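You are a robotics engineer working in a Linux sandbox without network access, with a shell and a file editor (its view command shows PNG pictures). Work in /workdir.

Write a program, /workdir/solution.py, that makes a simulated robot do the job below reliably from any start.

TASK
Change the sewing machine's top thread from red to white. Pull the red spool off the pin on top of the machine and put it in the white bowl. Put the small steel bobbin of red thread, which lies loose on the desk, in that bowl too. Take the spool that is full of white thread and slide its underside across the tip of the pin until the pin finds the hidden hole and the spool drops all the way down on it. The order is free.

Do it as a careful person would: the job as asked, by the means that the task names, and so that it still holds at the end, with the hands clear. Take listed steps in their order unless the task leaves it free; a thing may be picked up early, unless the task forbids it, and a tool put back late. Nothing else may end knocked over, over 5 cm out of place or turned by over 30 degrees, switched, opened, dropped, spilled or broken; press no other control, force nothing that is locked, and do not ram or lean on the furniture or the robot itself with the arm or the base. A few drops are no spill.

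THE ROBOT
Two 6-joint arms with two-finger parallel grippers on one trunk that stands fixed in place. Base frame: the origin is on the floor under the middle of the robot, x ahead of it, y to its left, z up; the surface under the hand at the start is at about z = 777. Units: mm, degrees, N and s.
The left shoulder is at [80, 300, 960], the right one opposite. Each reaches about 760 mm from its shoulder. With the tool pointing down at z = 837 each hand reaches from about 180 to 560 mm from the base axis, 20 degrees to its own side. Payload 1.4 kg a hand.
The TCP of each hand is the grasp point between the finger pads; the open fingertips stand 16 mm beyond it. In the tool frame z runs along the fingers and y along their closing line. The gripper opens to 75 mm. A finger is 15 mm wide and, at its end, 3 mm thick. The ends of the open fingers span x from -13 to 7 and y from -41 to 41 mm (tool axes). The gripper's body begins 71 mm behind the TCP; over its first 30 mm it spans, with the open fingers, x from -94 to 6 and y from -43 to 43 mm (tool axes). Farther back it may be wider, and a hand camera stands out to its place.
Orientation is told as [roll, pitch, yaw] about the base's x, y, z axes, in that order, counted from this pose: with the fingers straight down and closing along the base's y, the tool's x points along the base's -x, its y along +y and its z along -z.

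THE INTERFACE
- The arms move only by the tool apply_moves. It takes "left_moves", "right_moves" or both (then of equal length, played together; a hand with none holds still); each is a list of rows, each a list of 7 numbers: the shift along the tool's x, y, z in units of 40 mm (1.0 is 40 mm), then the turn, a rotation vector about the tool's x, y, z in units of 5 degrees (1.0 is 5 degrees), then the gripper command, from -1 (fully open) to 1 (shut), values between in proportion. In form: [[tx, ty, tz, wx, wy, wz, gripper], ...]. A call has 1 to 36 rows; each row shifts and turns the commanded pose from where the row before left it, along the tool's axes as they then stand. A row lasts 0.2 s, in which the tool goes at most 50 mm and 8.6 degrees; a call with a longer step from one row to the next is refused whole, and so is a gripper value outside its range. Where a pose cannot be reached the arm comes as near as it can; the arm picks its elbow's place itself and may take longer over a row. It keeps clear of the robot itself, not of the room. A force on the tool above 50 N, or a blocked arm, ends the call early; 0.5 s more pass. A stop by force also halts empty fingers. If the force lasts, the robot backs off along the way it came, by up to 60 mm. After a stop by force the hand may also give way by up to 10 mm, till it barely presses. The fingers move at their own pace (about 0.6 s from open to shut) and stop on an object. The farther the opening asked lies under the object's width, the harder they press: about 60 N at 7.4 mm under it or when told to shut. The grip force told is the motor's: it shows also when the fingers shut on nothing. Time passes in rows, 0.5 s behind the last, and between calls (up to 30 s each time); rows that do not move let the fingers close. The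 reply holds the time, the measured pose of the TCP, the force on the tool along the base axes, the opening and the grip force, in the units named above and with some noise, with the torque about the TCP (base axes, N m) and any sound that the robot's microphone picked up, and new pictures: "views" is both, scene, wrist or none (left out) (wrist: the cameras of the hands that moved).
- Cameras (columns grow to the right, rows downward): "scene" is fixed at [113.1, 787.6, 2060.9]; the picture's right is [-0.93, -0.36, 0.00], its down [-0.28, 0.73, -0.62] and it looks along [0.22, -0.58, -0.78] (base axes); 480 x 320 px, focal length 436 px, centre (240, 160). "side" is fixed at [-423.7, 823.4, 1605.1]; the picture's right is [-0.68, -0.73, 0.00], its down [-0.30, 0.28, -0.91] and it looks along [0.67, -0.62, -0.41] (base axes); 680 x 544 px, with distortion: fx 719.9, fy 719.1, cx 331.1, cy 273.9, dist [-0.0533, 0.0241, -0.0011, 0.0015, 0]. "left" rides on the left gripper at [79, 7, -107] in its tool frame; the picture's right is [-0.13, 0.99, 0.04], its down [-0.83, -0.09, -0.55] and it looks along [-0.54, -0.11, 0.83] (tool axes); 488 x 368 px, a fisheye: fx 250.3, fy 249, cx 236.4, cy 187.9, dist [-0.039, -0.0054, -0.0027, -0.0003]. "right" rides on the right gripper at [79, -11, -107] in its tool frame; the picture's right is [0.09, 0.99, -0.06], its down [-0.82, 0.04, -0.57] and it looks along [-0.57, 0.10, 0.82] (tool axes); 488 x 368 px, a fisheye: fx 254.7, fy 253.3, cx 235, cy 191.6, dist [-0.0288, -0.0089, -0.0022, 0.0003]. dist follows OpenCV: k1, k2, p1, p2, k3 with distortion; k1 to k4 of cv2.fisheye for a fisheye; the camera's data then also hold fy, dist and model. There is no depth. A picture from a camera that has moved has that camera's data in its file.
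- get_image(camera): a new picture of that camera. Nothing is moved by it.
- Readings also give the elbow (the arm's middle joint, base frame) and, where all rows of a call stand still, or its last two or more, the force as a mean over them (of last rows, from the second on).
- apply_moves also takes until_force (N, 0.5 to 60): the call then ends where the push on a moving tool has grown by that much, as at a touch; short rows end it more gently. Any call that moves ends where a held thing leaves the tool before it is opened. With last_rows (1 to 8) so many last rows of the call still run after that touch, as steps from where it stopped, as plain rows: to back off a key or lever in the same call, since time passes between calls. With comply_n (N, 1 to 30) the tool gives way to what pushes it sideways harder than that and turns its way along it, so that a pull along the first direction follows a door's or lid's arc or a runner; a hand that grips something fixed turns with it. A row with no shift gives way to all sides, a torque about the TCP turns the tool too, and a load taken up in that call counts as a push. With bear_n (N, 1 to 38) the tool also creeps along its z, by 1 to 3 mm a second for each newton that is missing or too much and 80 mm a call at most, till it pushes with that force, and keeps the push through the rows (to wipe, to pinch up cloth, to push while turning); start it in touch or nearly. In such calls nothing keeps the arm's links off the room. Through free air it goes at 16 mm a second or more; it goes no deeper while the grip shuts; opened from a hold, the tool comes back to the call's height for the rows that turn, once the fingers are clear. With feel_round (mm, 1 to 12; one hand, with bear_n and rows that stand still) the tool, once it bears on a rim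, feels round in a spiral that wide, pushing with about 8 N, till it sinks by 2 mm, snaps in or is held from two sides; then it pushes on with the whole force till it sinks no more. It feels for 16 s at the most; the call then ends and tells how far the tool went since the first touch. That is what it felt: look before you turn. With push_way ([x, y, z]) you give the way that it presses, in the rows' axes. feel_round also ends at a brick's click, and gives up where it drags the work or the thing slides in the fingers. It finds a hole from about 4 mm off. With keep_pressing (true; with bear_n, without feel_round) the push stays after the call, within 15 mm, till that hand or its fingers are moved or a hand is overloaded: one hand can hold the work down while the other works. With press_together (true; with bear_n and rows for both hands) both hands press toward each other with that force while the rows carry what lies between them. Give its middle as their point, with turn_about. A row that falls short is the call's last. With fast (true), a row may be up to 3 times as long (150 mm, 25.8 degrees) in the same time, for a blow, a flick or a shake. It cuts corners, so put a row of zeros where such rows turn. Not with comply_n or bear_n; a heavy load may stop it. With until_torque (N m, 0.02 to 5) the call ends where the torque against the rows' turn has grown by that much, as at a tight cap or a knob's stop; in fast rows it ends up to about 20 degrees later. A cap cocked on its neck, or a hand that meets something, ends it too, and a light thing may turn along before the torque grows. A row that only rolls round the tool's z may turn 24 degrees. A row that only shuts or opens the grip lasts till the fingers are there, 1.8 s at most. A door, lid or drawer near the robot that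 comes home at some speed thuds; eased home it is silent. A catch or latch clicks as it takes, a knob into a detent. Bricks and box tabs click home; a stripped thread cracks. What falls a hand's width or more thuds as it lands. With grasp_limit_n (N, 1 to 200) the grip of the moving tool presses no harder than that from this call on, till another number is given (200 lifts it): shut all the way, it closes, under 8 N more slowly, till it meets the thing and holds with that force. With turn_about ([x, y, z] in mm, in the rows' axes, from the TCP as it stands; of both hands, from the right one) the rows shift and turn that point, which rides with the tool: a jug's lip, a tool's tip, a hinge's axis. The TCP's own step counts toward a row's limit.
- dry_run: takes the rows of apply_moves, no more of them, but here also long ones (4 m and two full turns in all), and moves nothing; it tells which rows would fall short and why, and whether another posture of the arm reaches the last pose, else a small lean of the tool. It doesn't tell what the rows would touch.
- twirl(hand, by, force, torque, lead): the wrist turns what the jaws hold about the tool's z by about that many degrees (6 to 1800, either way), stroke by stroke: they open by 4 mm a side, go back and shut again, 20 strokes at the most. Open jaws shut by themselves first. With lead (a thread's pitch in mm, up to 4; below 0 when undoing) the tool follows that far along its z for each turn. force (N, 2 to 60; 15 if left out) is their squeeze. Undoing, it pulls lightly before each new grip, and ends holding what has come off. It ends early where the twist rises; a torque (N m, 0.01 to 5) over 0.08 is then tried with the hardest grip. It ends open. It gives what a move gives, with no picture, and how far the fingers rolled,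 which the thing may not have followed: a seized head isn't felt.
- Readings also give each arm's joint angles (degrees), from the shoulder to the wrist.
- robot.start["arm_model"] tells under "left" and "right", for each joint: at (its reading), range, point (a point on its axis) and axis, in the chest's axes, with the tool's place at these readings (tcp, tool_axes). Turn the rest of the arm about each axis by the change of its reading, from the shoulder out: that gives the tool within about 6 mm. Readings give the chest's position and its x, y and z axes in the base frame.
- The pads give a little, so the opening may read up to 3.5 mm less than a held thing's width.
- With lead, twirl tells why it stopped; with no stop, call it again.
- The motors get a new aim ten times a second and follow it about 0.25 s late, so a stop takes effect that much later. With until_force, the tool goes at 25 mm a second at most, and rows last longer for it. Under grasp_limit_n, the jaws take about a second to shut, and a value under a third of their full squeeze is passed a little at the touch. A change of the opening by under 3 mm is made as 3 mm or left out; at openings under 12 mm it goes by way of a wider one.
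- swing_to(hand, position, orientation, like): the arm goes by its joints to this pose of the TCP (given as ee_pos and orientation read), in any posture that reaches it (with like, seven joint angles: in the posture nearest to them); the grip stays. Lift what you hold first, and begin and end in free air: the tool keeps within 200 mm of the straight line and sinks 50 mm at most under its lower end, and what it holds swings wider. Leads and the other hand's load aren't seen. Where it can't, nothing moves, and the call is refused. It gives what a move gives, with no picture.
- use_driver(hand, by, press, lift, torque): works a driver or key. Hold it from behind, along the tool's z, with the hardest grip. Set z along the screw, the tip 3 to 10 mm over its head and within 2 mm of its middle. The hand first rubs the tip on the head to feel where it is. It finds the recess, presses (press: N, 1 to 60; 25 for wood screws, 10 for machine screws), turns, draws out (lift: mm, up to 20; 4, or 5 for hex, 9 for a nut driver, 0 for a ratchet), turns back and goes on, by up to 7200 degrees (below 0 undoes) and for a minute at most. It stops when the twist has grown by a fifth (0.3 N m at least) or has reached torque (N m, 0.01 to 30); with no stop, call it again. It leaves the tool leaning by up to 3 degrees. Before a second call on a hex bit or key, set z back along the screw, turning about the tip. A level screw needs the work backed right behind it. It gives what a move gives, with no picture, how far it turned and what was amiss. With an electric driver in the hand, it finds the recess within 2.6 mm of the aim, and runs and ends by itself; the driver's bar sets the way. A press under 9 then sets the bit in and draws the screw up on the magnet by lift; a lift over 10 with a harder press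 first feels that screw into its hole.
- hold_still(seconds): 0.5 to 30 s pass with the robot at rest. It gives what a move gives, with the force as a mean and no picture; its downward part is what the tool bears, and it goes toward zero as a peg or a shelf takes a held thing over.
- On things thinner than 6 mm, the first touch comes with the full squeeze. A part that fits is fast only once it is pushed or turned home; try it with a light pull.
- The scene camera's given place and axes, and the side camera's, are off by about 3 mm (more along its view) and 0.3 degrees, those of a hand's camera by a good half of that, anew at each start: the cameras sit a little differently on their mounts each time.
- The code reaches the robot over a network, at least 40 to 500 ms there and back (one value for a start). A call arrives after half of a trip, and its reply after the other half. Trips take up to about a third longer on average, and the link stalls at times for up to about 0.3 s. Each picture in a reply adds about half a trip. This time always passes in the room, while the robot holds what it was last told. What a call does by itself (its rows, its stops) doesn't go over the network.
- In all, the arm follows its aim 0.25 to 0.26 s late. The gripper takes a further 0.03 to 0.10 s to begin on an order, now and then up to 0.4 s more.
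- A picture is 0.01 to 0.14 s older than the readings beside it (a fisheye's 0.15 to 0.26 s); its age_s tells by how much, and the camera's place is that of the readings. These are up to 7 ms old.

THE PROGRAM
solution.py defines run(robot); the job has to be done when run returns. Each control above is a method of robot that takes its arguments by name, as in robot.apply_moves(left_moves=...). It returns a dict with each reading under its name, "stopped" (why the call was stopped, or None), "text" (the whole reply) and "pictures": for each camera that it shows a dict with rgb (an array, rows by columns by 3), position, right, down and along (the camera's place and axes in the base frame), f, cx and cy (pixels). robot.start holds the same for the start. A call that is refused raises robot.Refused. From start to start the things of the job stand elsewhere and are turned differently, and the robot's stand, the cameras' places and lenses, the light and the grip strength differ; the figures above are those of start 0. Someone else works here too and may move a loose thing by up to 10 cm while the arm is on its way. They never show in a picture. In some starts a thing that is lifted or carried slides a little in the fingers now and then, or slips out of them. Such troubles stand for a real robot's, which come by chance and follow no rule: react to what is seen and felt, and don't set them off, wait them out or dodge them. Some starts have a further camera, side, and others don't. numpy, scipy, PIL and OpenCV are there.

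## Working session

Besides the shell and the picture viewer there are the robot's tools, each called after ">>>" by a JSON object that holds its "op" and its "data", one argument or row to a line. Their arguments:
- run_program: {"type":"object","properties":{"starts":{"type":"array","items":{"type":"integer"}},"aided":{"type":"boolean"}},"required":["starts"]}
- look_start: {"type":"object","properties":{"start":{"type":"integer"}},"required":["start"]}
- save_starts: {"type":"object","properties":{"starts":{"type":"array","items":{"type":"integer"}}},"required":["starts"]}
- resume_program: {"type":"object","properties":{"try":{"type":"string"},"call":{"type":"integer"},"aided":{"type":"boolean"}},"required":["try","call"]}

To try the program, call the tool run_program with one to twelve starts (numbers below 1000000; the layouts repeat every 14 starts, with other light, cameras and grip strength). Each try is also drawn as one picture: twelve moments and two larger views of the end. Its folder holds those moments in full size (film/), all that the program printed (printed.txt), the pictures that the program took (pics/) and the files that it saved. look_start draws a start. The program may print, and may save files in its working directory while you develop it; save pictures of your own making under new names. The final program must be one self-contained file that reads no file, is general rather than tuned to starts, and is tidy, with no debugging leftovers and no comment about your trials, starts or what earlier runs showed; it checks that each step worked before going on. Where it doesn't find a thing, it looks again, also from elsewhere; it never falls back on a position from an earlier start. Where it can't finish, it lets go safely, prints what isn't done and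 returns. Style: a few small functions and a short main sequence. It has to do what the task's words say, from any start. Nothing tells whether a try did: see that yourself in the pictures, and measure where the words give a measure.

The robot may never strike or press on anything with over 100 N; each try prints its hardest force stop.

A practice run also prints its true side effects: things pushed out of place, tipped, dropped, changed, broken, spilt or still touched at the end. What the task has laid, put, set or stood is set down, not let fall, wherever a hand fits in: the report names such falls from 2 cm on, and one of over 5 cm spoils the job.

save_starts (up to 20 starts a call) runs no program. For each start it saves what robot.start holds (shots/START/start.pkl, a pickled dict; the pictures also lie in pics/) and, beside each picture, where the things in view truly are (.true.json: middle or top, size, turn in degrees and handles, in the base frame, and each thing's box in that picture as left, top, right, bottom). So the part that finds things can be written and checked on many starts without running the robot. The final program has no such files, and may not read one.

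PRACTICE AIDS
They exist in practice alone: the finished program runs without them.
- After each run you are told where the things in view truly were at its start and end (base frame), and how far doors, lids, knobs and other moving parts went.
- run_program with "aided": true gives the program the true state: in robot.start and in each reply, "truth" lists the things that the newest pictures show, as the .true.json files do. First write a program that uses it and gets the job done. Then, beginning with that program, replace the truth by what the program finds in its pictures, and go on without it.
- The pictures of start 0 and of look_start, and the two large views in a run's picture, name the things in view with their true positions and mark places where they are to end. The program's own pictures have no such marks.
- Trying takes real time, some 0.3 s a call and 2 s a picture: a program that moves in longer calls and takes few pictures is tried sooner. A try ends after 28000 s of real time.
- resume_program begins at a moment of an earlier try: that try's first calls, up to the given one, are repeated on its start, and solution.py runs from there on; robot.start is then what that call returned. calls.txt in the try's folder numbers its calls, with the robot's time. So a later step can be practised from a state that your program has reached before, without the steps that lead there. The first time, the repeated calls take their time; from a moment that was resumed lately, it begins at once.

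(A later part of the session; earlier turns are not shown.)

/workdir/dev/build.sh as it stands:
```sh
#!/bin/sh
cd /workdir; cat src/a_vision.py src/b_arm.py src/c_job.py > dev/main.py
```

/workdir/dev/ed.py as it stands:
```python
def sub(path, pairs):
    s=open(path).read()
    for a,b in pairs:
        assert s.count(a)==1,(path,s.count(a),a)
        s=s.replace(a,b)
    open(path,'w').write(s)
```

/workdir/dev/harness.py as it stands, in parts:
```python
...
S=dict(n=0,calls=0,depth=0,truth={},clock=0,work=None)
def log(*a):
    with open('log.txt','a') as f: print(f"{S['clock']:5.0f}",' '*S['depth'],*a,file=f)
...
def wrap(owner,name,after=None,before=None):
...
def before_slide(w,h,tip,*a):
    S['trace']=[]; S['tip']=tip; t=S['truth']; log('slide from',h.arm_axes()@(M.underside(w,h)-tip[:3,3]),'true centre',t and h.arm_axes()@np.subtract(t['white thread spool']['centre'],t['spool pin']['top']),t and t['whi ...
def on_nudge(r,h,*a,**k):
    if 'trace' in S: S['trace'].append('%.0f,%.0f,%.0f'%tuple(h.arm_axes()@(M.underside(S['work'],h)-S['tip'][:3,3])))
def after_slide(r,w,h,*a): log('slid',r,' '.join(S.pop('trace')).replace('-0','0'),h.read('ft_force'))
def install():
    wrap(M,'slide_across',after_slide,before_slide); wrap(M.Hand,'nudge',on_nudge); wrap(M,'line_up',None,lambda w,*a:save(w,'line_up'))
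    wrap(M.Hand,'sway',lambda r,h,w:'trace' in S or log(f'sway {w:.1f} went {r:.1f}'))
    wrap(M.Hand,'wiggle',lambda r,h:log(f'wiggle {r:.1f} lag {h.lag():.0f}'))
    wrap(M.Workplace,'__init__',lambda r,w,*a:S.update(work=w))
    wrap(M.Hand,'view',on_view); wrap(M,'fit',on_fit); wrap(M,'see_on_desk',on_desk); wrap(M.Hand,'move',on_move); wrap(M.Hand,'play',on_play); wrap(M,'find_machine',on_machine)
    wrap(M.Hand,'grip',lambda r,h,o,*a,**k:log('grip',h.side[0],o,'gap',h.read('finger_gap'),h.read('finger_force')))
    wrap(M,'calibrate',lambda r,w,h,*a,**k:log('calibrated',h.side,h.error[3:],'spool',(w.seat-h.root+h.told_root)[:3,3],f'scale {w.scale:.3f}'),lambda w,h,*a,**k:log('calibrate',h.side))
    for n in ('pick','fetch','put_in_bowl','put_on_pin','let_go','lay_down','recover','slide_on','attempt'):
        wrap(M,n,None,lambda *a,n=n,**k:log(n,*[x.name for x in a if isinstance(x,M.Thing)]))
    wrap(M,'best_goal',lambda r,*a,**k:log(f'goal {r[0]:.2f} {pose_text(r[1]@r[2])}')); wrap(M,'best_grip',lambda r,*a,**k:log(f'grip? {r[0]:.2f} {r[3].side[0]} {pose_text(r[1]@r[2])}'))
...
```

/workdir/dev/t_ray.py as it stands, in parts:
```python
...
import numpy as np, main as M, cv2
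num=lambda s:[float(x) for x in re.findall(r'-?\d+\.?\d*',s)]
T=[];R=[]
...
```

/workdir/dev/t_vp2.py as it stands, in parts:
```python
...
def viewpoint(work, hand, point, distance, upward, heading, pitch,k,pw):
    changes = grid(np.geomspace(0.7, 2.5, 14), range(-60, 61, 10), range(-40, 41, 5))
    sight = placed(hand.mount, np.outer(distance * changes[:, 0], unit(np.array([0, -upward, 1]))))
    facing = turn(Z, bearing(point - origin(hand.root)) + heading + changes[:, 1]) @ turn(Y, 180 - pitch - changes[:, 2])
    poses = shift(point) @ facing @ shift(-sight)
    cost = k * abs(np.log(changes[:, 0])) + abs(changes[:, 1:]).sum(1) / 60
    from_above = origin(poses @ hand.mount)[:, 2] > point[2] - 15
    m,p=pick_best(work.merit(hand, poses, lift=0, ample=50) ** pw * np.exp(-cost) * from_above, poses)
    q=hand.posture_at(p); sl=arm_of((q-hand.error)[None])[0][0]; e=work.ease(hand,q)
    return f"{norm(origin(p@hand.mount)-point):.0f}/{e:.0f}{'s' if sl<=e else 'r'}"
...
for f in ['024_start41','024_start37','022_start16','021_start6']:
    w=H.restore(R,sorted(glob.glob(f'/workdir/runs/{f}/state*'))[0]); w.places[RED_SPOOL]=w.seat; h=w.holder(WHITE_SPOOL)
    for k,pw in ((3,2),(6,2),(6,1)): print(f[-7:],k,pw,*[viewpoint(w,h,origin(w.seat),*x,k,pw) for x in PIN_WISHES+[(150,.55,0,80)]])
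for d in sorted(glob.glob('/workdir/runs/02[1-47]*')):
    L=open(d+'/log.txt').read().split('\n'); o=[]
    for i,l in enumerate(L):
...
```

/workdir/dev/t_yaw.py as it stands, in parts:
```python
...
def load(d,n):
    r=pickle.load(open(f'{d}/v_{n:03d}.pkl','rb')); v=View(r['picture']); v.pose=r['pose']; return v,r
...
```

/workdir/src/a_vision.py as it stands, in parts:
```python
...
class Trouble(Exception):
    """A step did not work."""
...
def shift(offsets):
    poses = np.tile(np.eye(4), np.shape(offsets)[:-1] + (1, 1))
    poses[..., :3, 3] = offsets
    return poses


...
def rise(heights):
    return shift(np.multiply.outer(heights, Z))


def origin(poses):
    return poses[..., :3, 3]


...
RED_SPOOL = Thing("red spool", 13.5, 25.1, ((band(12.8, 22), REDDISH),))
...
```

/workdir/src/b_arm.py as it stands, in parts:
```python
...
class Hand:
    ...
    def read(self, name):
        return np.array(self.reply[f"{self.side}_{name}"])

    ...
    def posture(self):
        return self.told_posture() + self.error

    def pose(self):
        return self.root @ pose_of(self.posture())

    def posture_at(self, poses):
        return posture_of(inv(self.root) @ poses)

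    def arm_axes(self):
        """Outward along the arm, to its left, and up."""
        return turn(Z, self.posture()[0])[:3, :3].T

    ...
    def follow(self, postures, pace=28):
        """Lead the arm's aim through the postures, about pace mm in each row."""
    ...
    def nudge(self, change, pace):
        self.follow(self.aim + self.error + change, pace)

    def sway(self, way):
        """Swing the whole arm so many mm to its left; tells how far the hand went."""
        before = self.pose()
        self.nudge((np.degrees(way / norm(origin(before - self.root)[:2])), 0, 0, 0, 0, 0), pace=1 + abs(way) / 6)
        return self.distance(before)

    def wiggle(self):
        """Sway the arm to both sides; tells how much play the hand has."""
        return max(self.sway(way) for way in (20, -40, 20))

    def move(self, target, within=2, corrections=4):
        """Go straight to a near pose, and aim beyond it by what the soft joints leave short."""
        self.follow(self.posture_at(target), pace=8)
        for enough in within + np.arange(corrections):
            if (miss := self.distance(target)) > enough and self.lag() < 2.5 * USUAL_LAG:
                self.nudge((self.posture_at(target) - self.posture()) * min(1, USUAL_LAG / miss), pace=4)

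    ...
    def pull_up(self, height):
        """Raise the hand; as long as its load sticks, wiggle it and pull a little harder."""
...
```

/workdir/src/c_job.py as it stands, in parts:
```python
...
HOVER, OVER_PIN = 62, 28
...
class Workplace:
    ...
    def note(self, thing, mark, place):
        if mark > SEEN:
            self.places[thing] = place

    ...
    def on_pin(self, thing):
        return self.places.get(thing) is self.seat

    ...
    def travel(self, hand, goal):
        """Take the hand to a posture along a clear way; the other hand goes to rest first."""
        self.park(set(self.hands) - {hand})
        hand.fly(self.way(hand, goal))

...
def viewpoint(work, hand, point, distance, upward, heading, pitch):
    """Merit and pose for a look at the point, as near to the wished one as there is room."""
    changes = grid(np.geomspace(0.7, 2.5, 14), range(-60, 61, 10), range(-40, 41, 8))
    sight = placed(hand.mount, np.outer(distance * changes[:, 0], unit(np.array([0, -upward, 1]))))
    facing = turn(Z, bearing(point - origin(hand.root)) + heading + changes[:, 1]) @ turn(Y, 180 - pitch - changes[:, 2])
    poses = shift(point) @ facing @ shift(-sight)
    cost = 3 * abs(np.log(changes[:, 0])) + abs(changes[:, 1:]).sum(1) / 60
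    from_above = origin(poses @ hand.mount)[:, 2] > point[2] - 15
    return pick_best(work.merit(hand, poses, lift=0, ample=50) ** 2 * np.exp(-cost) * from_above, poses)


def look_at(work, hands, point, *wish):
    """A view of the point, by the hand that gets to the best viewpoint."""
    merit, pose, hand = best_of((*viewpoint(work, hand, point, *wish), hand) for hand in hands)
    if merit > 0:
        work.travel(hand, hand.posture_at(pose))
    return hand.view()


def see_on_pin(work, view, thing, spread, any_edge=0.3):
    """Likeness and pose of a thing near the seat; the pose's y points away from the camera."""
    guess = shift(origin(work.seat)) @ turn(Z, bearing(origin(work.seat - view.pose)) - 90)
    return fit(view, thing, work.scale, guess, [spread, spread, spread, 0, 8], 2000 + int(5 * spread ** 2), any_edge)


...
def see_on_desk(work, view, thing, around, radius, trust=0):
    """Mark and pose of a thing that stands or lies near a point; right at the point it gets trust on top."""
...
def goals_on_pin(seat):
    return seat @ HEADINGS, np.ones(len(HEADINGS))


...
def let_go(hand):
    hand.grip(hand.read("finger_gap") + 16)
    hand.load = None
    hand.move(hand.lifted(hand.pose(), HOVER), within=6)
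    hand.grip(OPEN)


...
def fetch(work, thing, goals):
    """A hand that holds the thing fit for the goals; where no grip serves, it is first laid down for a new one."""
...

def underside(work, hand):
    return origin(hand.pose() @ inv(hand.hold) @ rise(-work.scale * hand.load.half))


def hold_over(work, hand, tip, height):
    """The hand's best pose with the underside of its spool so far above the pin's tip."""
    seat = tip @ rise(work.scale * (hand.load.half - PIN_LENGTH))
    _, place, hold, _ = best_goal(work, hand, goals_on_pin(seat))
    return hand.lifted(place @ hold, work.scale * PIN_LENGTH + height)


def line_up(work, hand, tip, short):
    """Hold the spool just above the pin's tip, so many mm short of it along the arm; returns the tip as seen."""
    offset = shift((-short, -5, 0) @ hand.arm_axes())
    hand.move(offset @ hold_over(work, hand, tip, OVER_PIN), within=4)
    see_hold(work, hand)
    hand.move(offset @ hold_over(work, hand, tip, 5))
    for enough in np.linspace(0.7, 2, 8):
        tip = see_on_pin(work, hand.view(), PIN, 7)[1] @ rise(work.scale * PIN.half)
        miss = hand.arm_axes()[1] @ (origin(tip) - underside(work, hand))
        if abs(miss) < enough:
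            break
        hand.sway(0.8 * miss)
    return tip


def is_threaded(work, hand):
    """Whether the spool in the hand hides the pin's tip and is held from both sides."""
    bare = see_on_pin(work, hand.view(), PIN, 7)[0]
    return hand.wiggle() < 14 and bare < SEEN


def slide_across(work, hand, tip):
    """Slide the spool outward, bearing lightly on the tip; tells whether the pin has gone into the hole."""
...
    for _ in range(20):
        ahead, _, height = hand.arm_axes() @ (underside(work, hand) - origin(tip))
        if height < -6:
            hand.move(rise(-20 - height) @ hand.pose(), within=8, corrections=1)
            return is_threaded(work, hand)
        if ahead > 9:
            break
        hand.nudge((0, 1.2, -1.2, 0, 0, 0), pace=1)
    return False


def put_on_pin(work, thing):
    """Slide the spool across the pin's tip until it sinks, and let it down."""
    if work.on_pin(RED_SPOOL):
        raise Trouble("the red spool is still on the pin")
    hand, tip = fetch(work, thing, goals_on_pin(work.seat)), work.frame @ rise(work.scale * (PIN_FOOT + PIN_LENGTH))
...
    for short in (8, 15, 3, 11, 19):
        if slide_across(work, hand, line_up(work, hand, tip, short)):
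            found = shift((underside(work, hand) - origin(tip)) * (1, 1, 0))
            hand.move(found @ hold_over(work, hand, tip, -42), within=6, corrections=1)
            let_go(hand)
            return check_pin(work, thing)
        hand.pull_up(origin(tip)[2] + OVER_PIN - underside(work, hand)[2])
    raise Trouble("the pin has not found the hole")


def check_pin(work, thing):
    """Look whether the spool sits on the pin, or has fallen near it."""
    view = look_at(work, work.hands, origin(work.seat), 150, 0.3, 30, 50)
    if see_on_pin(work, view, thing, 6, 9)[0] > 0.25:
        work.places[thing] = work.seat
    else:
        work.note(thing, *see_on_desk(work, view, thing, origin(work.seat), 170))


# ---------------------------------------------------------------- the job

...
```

```bash
cd /workdir && python3 - <<'E'
import sys; sys.path.insert(0,'dev')
from ed import sub
t=open('src/c_job.py').read()
a=t.index('def is_threaded('); b=t.index('# ---------------------------------------------------------------- the job')
t=t[:a]+'''def slide_across(work, hand, tip):
    """Slide the spool outward, bearing lightly on the tip; tells whether it has begun to sink."""
    hand.follow(hand.posture() - (0, 0, 24, 0, 0, 0), pace=1.2)
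    for _ in range(20):
        ahead, _, height = hand.arm_axes() @ underside(work, hand, tip)
        if height < -7 or ahead > 9:
            break
        hand.nudge((0, 1.2, -1.2, 0, 0, 0), pace=1)
    return height < -7


def let_down(work, hand, tip):
    """Lower the sinking spool; tells whether the pin holds it from both sides and is deep in its hole."""
    for depth in (20, 42):
        found = shift(underside(work, hand, tip) * (1, 1, 0))
        hand.move(found @ hold_over(work, hand, tip, -depth), within=7, corrections=1)
        if hand.wiggle() > 15:
            return False
    return underside(work, hand, tip)[2] < -PIN.half


def put_on_pin(work, thing):
    """Slide the spool across the pin's tip, in strokes of several lengths, until it goes down on the pin."""
    if work.on_pin(RED_SPOOL):
        raise Trouble("the red spool is still on the pin")
    hand, tip = fetch(work, thing, goals_on_pin(work.seat)), work.seat @ rise(work.scale * PIN.half)
    work.travel(hand, hand.posture_at(hold_over(work, hand, tip, OVER_PIN)))
    for short in (8, 15, 3, 11, 19):
        seen = line_up(work, hand, tip, short)
        if slide_across(work, hand, seen) and let_down(work, hand, tip):
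            let_go(hand)
            return check_pin(work, thing)
        hand.pull_up(OVER_PIN - underside(work, hand, tip)[2])
    raise Trouble("the pin has not found the hole")


def check_pin(work, thing):
    """Look whether the spool sits on the pin, or has fallen near it."""
    view = look_at(work, work.hands, origin(work.seat), 150, 0.5, 30, 65)
    spool, bare_pin = see_on_pin(work, view, thing, 6, 9)[0], see_on_pin(work, view, PIN, 10)[0]
    if spool > max(0.2, 0.55 * bare_pin):
        work.places[thing] = work.seat
    else:
        work.note(thing, *see_on_desk(work, view, thing, origin(work.seat), 170))


'''+t[b:]
open('src/c_job.py','w').write(t)
sub('src/c_job.py',[
('''def underside(work, hand):
    return origin(hand.pose() @ inv(hand.hold) @ rise(-work.scale * hand.load.half))
''','''def underside(work, hand, tip):
    """From the pin's tip to the middle of the held spool's underside."""
    return origin(hand.pose() @ inv(hand.hold) @ rise(-work.scale * hand.load.half) - tip)
'''),
('miss = hand.arm_axes()[1] @ (origin(tip) - underside(work, hand))','miss = hand.arm_axes()[1] @ underside(work, hand, tip)'),
('hand.sway(0.8 * miss)','hand.sway(-0.8 * miss)'),
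('range(-40, 41, 8))','range(-40, 41, 5))'),('cost = 3 * abs','cost = 5 * abs'),
])
sub('dev/harness.py',[("(M.underside(w,h)-tip[:3,3])","M.underside(w,h,tip)"),("(M.underside(S['work'],h)-S['tip'][:3,3])","M.underside(S['work'],h,S['tip'])"),
("    wrap(M.Workplace,'__init__'","    wrap(M,'let_down',lambda r,w,h,t:log('letdown',r,h.arm_axes()@M.underside(w,h,t)))\n    wrap(M.Workplace,'__init__'")])
E
sh dev/build.sh; cat > dev/slides.py <<'E'
"""slides.py glob...: per slide, relative to the seat: start, landing, drop; true pin; wiggles; end depth."""
import sys,glob,re
import numpy as np
num=lambda s:[float(x) for x in re.findall(r'-?\d+\.?\d*',s)]
for g in sys.argv[1:]:
  for d in sorted(glob.glob('/workdir/runs/'+g)):
    pins=[]; s=None
    for l in open(d+'/log.txt'):
        if 'STATE' in l: pins=[]; s=None
        if ' pin ' in l and 'fit' in l: pins.append([num(l.split('pin')[1])[i] for i in (0,2,3)])
        if 'slide from' in l: s=num(l.split('from')[1]); P=pins[-1]; n=len(pins); true='true centre [' in l
        if 'wiggle' in l: print(' w' if s else ' STUCK',*[int(x) for x in num(l.split('wiggle')[1])],end='')
        if 'letdown' in l: print(' =>',l.split()[2][0],int(num(l)[-1]),end=''); s=None
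        if 'slid ' in l:
            t=[num(x) for x in l.split() if x.count(',')==2] or [[np.nan]]; y=P[1]
            tp=f'truepin {s[0]+y-s[3]-26*np.sin(np.radians(s[6])):.0f} lat {s[4]:.1f}' if true else ''
            print('\n'+d.split('/')[-1].replace('_start','s'),l.split()[2][0],f'n{len(t):2d} looks {n} pin {P[0]:.2f} z {s[2]:.0f} start {s[0]+y:.0f} land {t[0][0]+y:.0f} drop {t[-1][0]+y:.0f} {tp}',end='')
print()
E
```

```text
(no output)
```

>>> {"op": "resume_program", "data": {
  "try": "024_start41",
  "call": 207,
  "aided": true
}}

```text
start 41: the program ran to its end; ended at 1292 s after 600 calls; force stops 0; side effects: spool white is still touched; picture: runs/028_start41/film.png
truly, at the start (base frame, mm): red thread spool middle [762.0, -191.0, 1121.0], turned -7.0 degrees; button bowl middle [604.0, -430.0, 813.0], turned 46.0 degrees; red bobbin middle [552.0, -130.0, 797.0], turned 111.0 degrees; white thread spool middle [625.0, -77.0, 817.0], turned 94.0 degrees; spool pin top [762.0, -191.0, 1094.0], turned -7.0 degrees; soft tape measure middle [513.0, 224.0, 791.0], its own corners [[428.0, -570.0, 791.0], [615.0, 1017.0, 791.0], [598.0, 1019.0, 791.0], [411.0, -568.0, 791.0]], 100% lying open; stitch length dial middle [669.0, -188.0, 934.0], turned to -20.0 degrees (shut -60.0, open 60.0); speed slider middle [657.0, -158.0, 838.0], slid to 0.0 (shut 0.0, open 43.0); blue test strip middle [677.0, 346.0, 791.0], its own corners [[589.0, 300.0, 791.0], [760.0, 295.0, 791.0], [764.0, 390.0, 791.0], [594.0, 395.0, 791.0]], 100% lying open; stitch pattern dial middle [669.0, -188.0, 1016.0], turned to -35.0 degrees (shut -35.0, open 35.0); hand wheel middle [741.0, -284.0, 1033.0], turned to 0.0 degrees (shut 0.0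, open 360.0); bobbin cover middle [713.0, 88.0, 868.0], slid to 0.0 (shut 0.0, open 34.0); start button middle [722.0, 89.0, 972.0], slid to -0.0 (shut 0.0, open 3.0); reverse button middle [722.0, 89.0, 1014.0], slid to -0.0 (shut 0.0, open 3.0); sewing machine middle [767.0, -63.0, 969.0], turned -97.0 degrees
truly, at the end (base frame, mm): red thread spool middle [603.0, -432.0, 811.0], turned 40.0 degrees; button bowl middle [603.0, -428.0, 813.0], turned 46.0 degrees; red bobbin middle [619.0, -411.0, 808.0], turned -122.0 degrees; white thread spool middle [759.0, -192.0, 1197.0], turned 19.0 degrees; spool pin top [762.0, -191.0, 1094.0], turned -7.0 degrees; hand wheel middle [741.0, -284.0, 1033.0], turned to 0.0 degrees (shut 0.0, open 360.0); stitch pattern dial middle [669.0, -188.0, 1016.0], turned to -35.0 degrees (shut -35.0, open 35.0); sewing machine middle [767.0, -63.0, 969.0], turned -97.0 degrees; stitch length dial middle [669.0, -188.0, 934.0], turned to -20.0 degrees (shut -60.0, open 60.0); presser foot lever middle [795.0, -2.0, 975.0], turned to 37.9 degrees (shut 0.0, open 38.0); reverse button middle [722.0, 89.0, 1014.0], slid to -0.0 (shut 0.0, open 3.0); start button middle [722.0, 89.0, 972.0], slid to -0.0 (shut 0.0, open 3.0); needle bar middle [788.0, 78.0, 938.0], slid to 0.1 (shut 0.0, open 30.0); speed slider middle [657.0, -158.0, 838.0], slid to 0.0 (shut 0.0, open 43.0); presser foot middle [801.0, 78.0, 903.0], slid to 8.5 (shut 0.0, open 9.0); soft tape measure middle [513.0, 224.0, 791.0], its own corners [[428.0, -570.0, 791.0], [615.0, 1017.0, 791.0], [598.0, 1019.0, 791.0], [411.0, -568.0, 791.0]], 100% lying open
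truly, parts that move: stitch length dial turns from -60 (shut) to 60 (open) degrees: -20 at the start, -20 to -20 on the way, -20 at the end; speed slider slides from 0 (shut) to 43 (open) mm: 0 at the start, 0 to 0 on the way, 0 at the end; stitch pattern dial turns from -35 (shut) to 35 (open) degrees: -35 at the start, -35 to -35 on the way, -35 at the end; hand wheel turns from 0 (shut) to 360 (open) degrees: 0 at the start, 0 to 0 on the way, 0 at the end; bobbin cover slides from 0 (shut) to 34 (open) mm: 0 at the start, 0 to 0 on the way, 0 at the end; start button slides from 0 (shut) to 3 (open) mm: -0 at the start, -0 to -0 on the way, -0 at the end; reverse button slides from 0 (shut) to 3 (open) mm: -0 at the start, -0 to -0 on the way, -0 at the end; presser foot lever turns from 0 (shut) to 38 (open) degrees: 38 at the start, 37.9 to 38 on the way, 37.9 at the end
True [763.0, -190.0, 1121.0]
True [764.0, -192.0, 1121.0]
True [763.0, -192.0, 1121.0]
True [763.0, -190.0, 1121.0]
True [761.0, -192.0, 1121.0]
True [762.0, -192.0, 1121.0]
```

```bash
cd /workdir && python3 dev/slides.py '028*'; grep -A1 "grip r 0" runs/028_start41/log.txt | grep move | sed 's/  */ /g' | cut -c1-90
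```

```text
028s41 T n12 looks 3 pin 0.52 z -2 start -8 land -6 drop 5 truepin -12 lat -2.4 w 19 15 => F -40
028s41 T n 1 looks 3 pin 0.58 z -5 start -16 land nan drop nan truepin -13 lat -1.9 w 11 1 w 10 2 => T -48
028s41 T n11 looks 5 pin 0.61 z -4 start -8 land -6 drop 6 truepin -13 lat -1.3 w 17 6 => F -21
028s41 T n 1 looks 6 pin 0.61 z -2 start -15 land nan drop nan truepin -13 lat -0.4 w 10 4 w 10 3 => T -46
028s41 T n 1 looks 7 pin 0.58 z -5 start -8 land nan drop nan truepin -11 lat -3.1 w 24 27 => F 0
028s41 T n 1 looks 4 pin 0.63 z 2 start -15 land nan drop nan truepin -13 lat -0.7 w 9 3 w 10 6 => T -43
028s41 T n12 looks 5 pin 0.52 z -2 start -7 land -6 drop 7 truepin -13 lat -2.6 w 19 10 => F -28
028s41 T n 1 looks 1 pin 0.61 z -3 start -14 land nan drop nan truepin -13 lat -2.1 w 10 2 w 10 3 => T -39
028s41 T n 1 looks 8 pin 0.57 z -2 start -8 land -6 drop -6 truepin -14 lat -2.4 w 23 27 => F 0
028s41 T n 1 looks 4 pin 0.61 z -0 start -15 land nan drop nan truepin -13 lat -3.9 w 12 24 w 13 12 => T -30
028s41 T n 3 looks 4 pin 0.58 z -2 start -8 land -6 drop -6 truepin -11 lat 0.0 w 11 27 w 25 3 => F -38
028s41 T n 1 looks 1 pin 0.53 z -7 start -13 land nan drop nan truepin -12 lat -0.2 w 10 4 w 10 3 => T -53
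 510 move r [ 752.9 -190.2 1199.3] tilt 78 hd -5 err [ 2.7 0.8 -3.7] F [9. 2.2 2.1] gap 25
 557 move r [ 518.6 -323.3 854.3] tilt 3 hd -4 err [-0.8 1.7 -3.9] F [ 1.5 -0.3 -0.7] gap 
 668 move r [ 751.1 -190. 1200.5] tilt 78 hd -5 err [ 1.9 1.3 -5.6] F [-1.8 -0.8 -2.1] gap
 720 move r [ 514.2 -273.7 849.7] tilt 1 hd -17 err [-1.1 3.3 -3.2] F [ 9.2 -0.1 -0.1] gap
 826 move r [ 751.4 -190.2 1199.2] tilt 78 hd -5 err [ 1.1 0.5 -1.6] F [7.5 1.2 1.2] gap 2
 874 move r [ 506.3 -260.8 853.4] tilt 1 hd -17 err [-0.4 2.3 1. ] F [12.3 0.4 1.1] gap 25
 979 move r [ 751. -190.2 1202.4] tilt 78 hd -5 err [-0.7 -0.4 1.6] F [-3. -1.1 0.2] gap 2
 1028 move r [ 516.9 -266.6 853.4] tilt 2 hd -14 err [0.4 3.4 0.7] F [9.3 0.3 1.6] gap 25.
 1136 move r [ 753.7 -192.1 1198.1] tilt 78 hd -5 err [-0.1 -0. 1. ] F [-5. -1.3 -1.1] gap
 1188 move r [ 499.8 -326.5 851.8] tilt 1 hd -3 err [-0.4 1.4 -0.3] F [ 3.9 -0.8 0.8] gap 
 1291 move r [ 751.3 -191.2 1200.3] tilt 78 hd -5 err [ 1.1 -0. 0.2] F [2.9 0.1 0.6] gap 2
```

```bash
cd /workdir && wc -l src/*.py && cat src/a_vision.py
```

```text
  271 src/a_vision.py
  198 src/b_arm.py
  590 src/c_job.py
 1059 total
"""Change a sewing machine's top thread from red to white.

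Units are mm and degrees. A pose is a 4x4 matrix; most functions also take stacks of them.
Shapes are given at their nominal size and are multiplied by the measured scale.
"""
from dataclasses import dataclass
from itertools import cycle

import cv2
import numpy as np
from numpy.linalg import inv, norm
from scipy.optimize import least_squares
from scipy.spatial.transform import Rotation

RNG = np.random.default_rng(0)
X, Y, Z = np.eye(3)


class Trouble(Exception):
    """A step did not work."""


# ---------------------------------------------------------------- geometry

def unit(vectors):
    return vectors / (norm(vectors, axis=-1, keepdims=True) + 1e-9)


def ramp(values, low, high):
    return np.clip((values - low) / (high - low), 0, 1)


def grid(*ranges):
    """All combinations of the ranges, one in each row."""
    return np.stack(np.meshgrid(*ranges, indexing="ij"), -1).reshape(-1, len(ranges)).astype(float)


def shift(offsets):
    poses = np.tile(np.eye(4), np.shape(offsets)[:-1] + (1, 1))
    poses[..., :3, 3] = offsets
    return poses


def turn(axis, degrees):
    matrices = Rotation.from_rotvec(np.outer(degrees, axis), degrees=True).as_matrix()
    poses = np.tile(np.eye(4), np.shape(degrees) + (1, 1))
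    poses[..., :3, :3] = matrices.reshape(np.shape(degrees) + (3, 3))
    return poses


def rise(heights):
    return shift(np.multiply.outer(heights, Z))


def origin(poses):
    return poses[..., :3, 3]


def placed(poses, points):
    """Rows of points, carried from the poses' own axes into the outer ones."""
    return points @ np.swapaxes(poses[..., :3, :3], -1, -2) + poses[..., None, :3, 3]


def rated(score, crowd):
    return np.concatenate([score(crowd[first:first + 2000]) for first in range(0, len(crowd), 2000)])


def maximise(score, guess, spread, samples=300, rounds=30):
    """The best score within guess +- spread and where it lies: a random scan, then evolution."""
    low, high = np.subtract(guess, spread), np.add(guess, spread)
    crowd = RNG.uniform(low, high, (samples, len(spread)))
    crowd[0] = guess
    marks = rated(score, crowd)
    for _ in range(rounds):
        best = np.argsort(-marks)[:25]
        a, b, c = crowd[RNG.choice(best, (3, 50))]
        young = np.clip(a + 0.7 * (b - c), low, high)
        crowd, marks = np.vstack([crowd[best], young]), np.r_[marks[best], score(young)]
    return marks.max(), crowd[marks.argmax()]


def best_of(findings):
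    return max(findings, key=lambda finding: finding[0])


def scan(score, guesses, spread):
    """The best score around the most promising of many guesses, and where it lies."""
    marks, findings = rated(score, guesses), []
    for _ in range(6):
        guess = guesses[marks.argmax()]
        marks[np.all(abs(guesses - guess) < np.multiply(spread, 0.8), 1)] = -np.inf
        findings.append(maximise(score, guess, spread))
    return best_of(findings)


# ---------------------------------------------------------------- pictures

PALE, REDDISH, DARK = np.diag([4.0, 3.0, 3.0])
TINTS = np.float32([(-1, 0, 1), (1, -1, 0), (-1 / 3, -1 / 3, -1 / 3)]).T
WHITE, GREEN, RED, WOOD = range(4)


def sample(image, pixels):
    """The image at these pixels; not a number outside it."""
    rows = np.float32(pixels - 0.5).reshape(len(pixels), -1, 2)
    values = cv2.remap(image, rows, None, cv2.INTER_LINEAR, borderValue=[np.nan] * 3)
    return values.reshape(pixels.shape[:-1] + (3,))


class View:
    """A picture with its camera. Its tints tell how pale, reddish and dark each pixel is."""

    def __init__(self, picture, correction=np.eye(4)):
        pose = shift(picture["position"])
        pose[:3, :3] = np.transpose([picture[axis] for axis in ("right", "down", "along")])
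        self.pose, self.picture = correction @ pose, picture
        rgb = np.float32(picture["rgb"])
        lowest = np.where(rgb.max(2) < 250, rgb.min(2), 0)
        white = np.median(rgb[lowest >= np.percentile(lowest, 95)], 0) + 1
        rgb = cv2.GaussianBlur(rgb, (0, 0), 0.7) * white.mean() / white + 20
        self.tints = np.log(rgb) @ TINTS
        self.contrasts = rgb / cv2.GaussianBlur(rgb, (0, 0), 6) @ TINTS

    def project(self, points):
        lens = self.picture
        local = (points - origin(self.pose)) @ self.pose[:3, :3]
        aside = np.hypot(local[..., 0], local[..., 1]) + 1e-9
        radius, terms = np.arctan2(aside, local[..., 2]), list(lens.get("dist", []))
        if lens.get("model") != "fisheye":
            radius, terms = np.tan(np.minimum(radius, 1)), terms[:2]
        radius = np.minimum(radius, 1.5)
        radius *= np.polyval(terms[::-1] + [1], radius ** 2)
        focal = lens["f"], lens.get("fy", lens["f"])
        return local[..., :2] * (radius / aside)[..., None] * focal + (lens["cx"], lens["cy"])

    def blank_out(self, corners):
        cv2.fillConvexPoly(self.contrasts, cv2.convexHull(np.int32(self.project(corners))), [np.nan] * 3)

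    def shows(self, points):
        return np.isfinite(sample(self.tints, self.project(points))).all()

    def colours(self, points, colour):
        """How white, green, red or wooden these points look, from 0 to 1."""
        pale, reddish, dark = np.moveaxis(sample(self.tints, self.project(points)), -1, 0)
        green, red, wood = ramp(-reddish, 0.04, 0.14), ramp(reddish, 0.35, 0.6), ramp(-pale, 0.12, 0.35)
        return ((1 - green) * (1 - wood) * ramp(-dark, 4.4, 5.2), green, red, wood * (1 - ramp(reddish, 0.6, 0.7)))[colour]


# ---------------------------------------------------------------- the things

def loop(radii, angles, heights):
    """A closed line on a body of revolution, through five corners. Angle 0 faces the camera."""
    radius, angle, height = (np.interp(np.linspace(0, 4, 33), range(5), np.broadcast_to(corners, 5))
                             for corners in (radii, np.radians(angles), heights))
    return np.c_[radius * np.cos(angle), radius * np.sin(angle), height]


def disc(radius, height):
    return loop(radius, [0, 90, 180, 270, 360], height)


def band(radius, half):
    return loop(radius, [86, -86, -86, 86, 86], np.multiply(half, [1, 1, -1, -1, 1]))


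def outline(radius, half):
    return loop(radius, [86, 274, 274, 446, 446], np.multiply(half, [1, 1, -1, -1, 1]))


@dataclass(frozen=True, eq=False)
class Thing:
    """A body of revolution about its z; its patches are (border, how it differs from around)."""
    name: str
    radius: float
    half: float
    patches: tuple


RED_SPOOL = Thing("red spool", 13.5, 25.1, ((band(12.8, 22), REDDISH),))
GROOVES = [(band(13, 0.7) + (0, 0, height), 2 * DARK) for height in (-21.8, 21.8)]
WHITE_SPOOL = Thing("white spool", 13.5, 25.1, ((outline(13.1, 25.1), PALE), (disc(4, 25.1), DARK), *GROOVES))
BOBBIN = Thing("bobbin", 10.2, 5.8,
               ((disc(10.2, 5.8), PALE), (disc(3, 5.8), DARK), (band(9.3, 5), REDDISH)))
BOWL = Thing("bowl", 59.5, 20.7, ((disc(59.5, 20), PALE - DARK / 3),))
PIN = Thing("pin", 2.5, 25, ((outline(2.5, 25), DARK),))


def likeness(view, thing, scale, poses, any_edge=0.3):
    """How well the picture shows the thing's borders at each pose, from 0 to 1."""
    to_eye, axes = origin(view.pose - poses), poses[:, :3, 2]
    axes = np.where(np.sum(axes * to_eye, 1, keepdims=True) < 0, -axes, axes)
    across = unit(np.cross(axes, to_eye))
    frames = scale * np.stack([np.cross(across, axes), across, axes], 1)
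    total, weights = 0, 1e-9
    for border, contrast in thing.patches:
        pixels = view.project(origin(poses)[:, None] + border @ frames)
        middle, step = (pixels[:, 1:] + pixels[:, :-1]) / 2, np.diff(pixels, axis=1)
        inward, length = unit(step[..., ::-1] * [1, -1]), norm(step, axis=-1) + 1e-9
        change = sample(view.contrasts, middle + 1.3 * inward) - sample(view.contrasts, middle - 1.3 * inward)
        edge = np.nan_to_num(np.maximum(change @ contrast, 0) + np.minimum(2 * abs(change[..., 2]), any_edge))
        weight = np.sqrt(np.maximum(-np.sum(np.sum(middle * inward, -1) * length, 1), 0))
        total = total + weight * np.average(edge / (edge + 0.7), 1, length)
        weights = weights + weight
    return total / weights


def fit(view, thing, scale, guess, spread, samples, any_edge=0.3):
    """Likeness and pose of the thing, sought along the guess's x, y, z and turned about its x and y."""
    def poses(steps):
        return guess @ shift(steps[..., :3]) @ turn(X, steps[..., 3]) @ turn(Y, steps[..., 4])

    def score(steps):
        return likeness(view, thing, scale, poses(steps), any_edge) - 0.02 * np.sum((steps / np.maximum(spread, 1)) ** 2, 1)

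    mark, step = maximise(score, 0, spread, samples)
    return mark, poses(step)


# The machine's frame lies on the desk under the pin: x to its back, y to its needle end.
PIN_FOOT, PIN_LENGTH = 286, 2 * PIN.half
SEAT_HEIGHT = PIN_FOOT + RED_SPOOL.half
DESK_HEIGHT = 750
MACHINE_BOXES = np.array([
    [(-94, -72, 0), (78, 308, 74)],       # bed
    [(-78, -66, 74), (55, 52, 268)],      # column
    [(-64, -60, 135), (48, 312, 284)],    # arm and head
    [(-75, 220, 74), (20, 312, 230)],     # needle and buttons
    [(-95, -32, 110), (-78, 16, 237)],    # dials
    [(-3, -3, 284), (3, 3, 332)],         # pin
    [(-50, -99, 189), (30, -66, 269)],    # hand wheel
    [(-108, -30, 35), (-97, 270, 76)]])   # slider and cover handle
MACHINE_PAINT = [  # points, the way they face, their colour
    (grid([-52, 22], [-52, 50, 110, 170, 220, 272], [283]), Z, WHITE),
    (grid([-50, -32, -15, 2, 20], [291], [281]), Z, GREEN),
    (grid([-48, -12, 24], [300], [175, 220, 265]), Y, GREEN),
    (grid([-66], [228, 285], [205, 262]), -X, GREEN),
    (grid([-20, -5, 10], [-88], [258]), Z, GREEN),
    (grid([-22, 12], [-97], [215, 240]), -Y, GREEN),
    (grid([-90], [-16, 0], [135, 213]), -X, GREEN),
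    (grid([0], [0], [296, 303, 310]), Z, RED),
    (grid([-78], range(-50, 230, 45), [74]), Z, WHITE),
    (grid([-108], range(-50, 300, 56), [0]), -X, WOOD),
    (grid([100], range(-50, 300, 68), [74]), Z, WOOD),
    (grid([-80, -30, 50], [-90], [0]), -Y, WOOD),
    (grid([-80, -10, 60], [325], [0]), Y, WOOD)]


def machine_likeness(views, frames, scales):
    """How well the machine's colours appear in the views for each frame and scale."""
    marks = 0
    for view in views:
        for points, facing, colour in MACHINE_PAINT:
            points = placed(frames, np.multiply.outer(scales, points))
            slant = np.einsum("npk,nk->np", unit(origin(view.pose) - points), frames[:, :3, :3] @ facing)
            agreement = (view.colours(points, colour) - 0.3) * (1 if colour in (WHITE, WOOD) else 2)
            marks = marks + np.nansum(agreement * ramp(slant, 0, 0.15), 1)
    return marks


def find_machine(fixed, carried):
    """The machine's rough frame and scale: sought in all the views, then refined in those of the fixed cameras."""
    def unpack(steps):
        x, y, yaw, scale = steps.T
        middle = shift(np.c_[x, y, DESK_HEIGHT * scale]) @ turn(Z, yaw)
        return middle @ shift(np.outer(scale, -120 * Y)), scale

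    coarse = grid(range(250, 950, 18), range(-750, 751, 18), range(-70, 71, 7), [0.93, 0.965, 1, 1.035, 1.07])
    _, rough = scan(lambda steps: machine_likeness(fixed + carried, *unpack(steps)), coarse, [40, 40, 10, 0.06])
    _, fine = maximise(lambda steps: machine_likeness(fixed, *unpack(steps)), rough, [30, 30, 10, 0.04])
    frames, scales = unpack(fine[None])
    return frames[0], scales[0]
```

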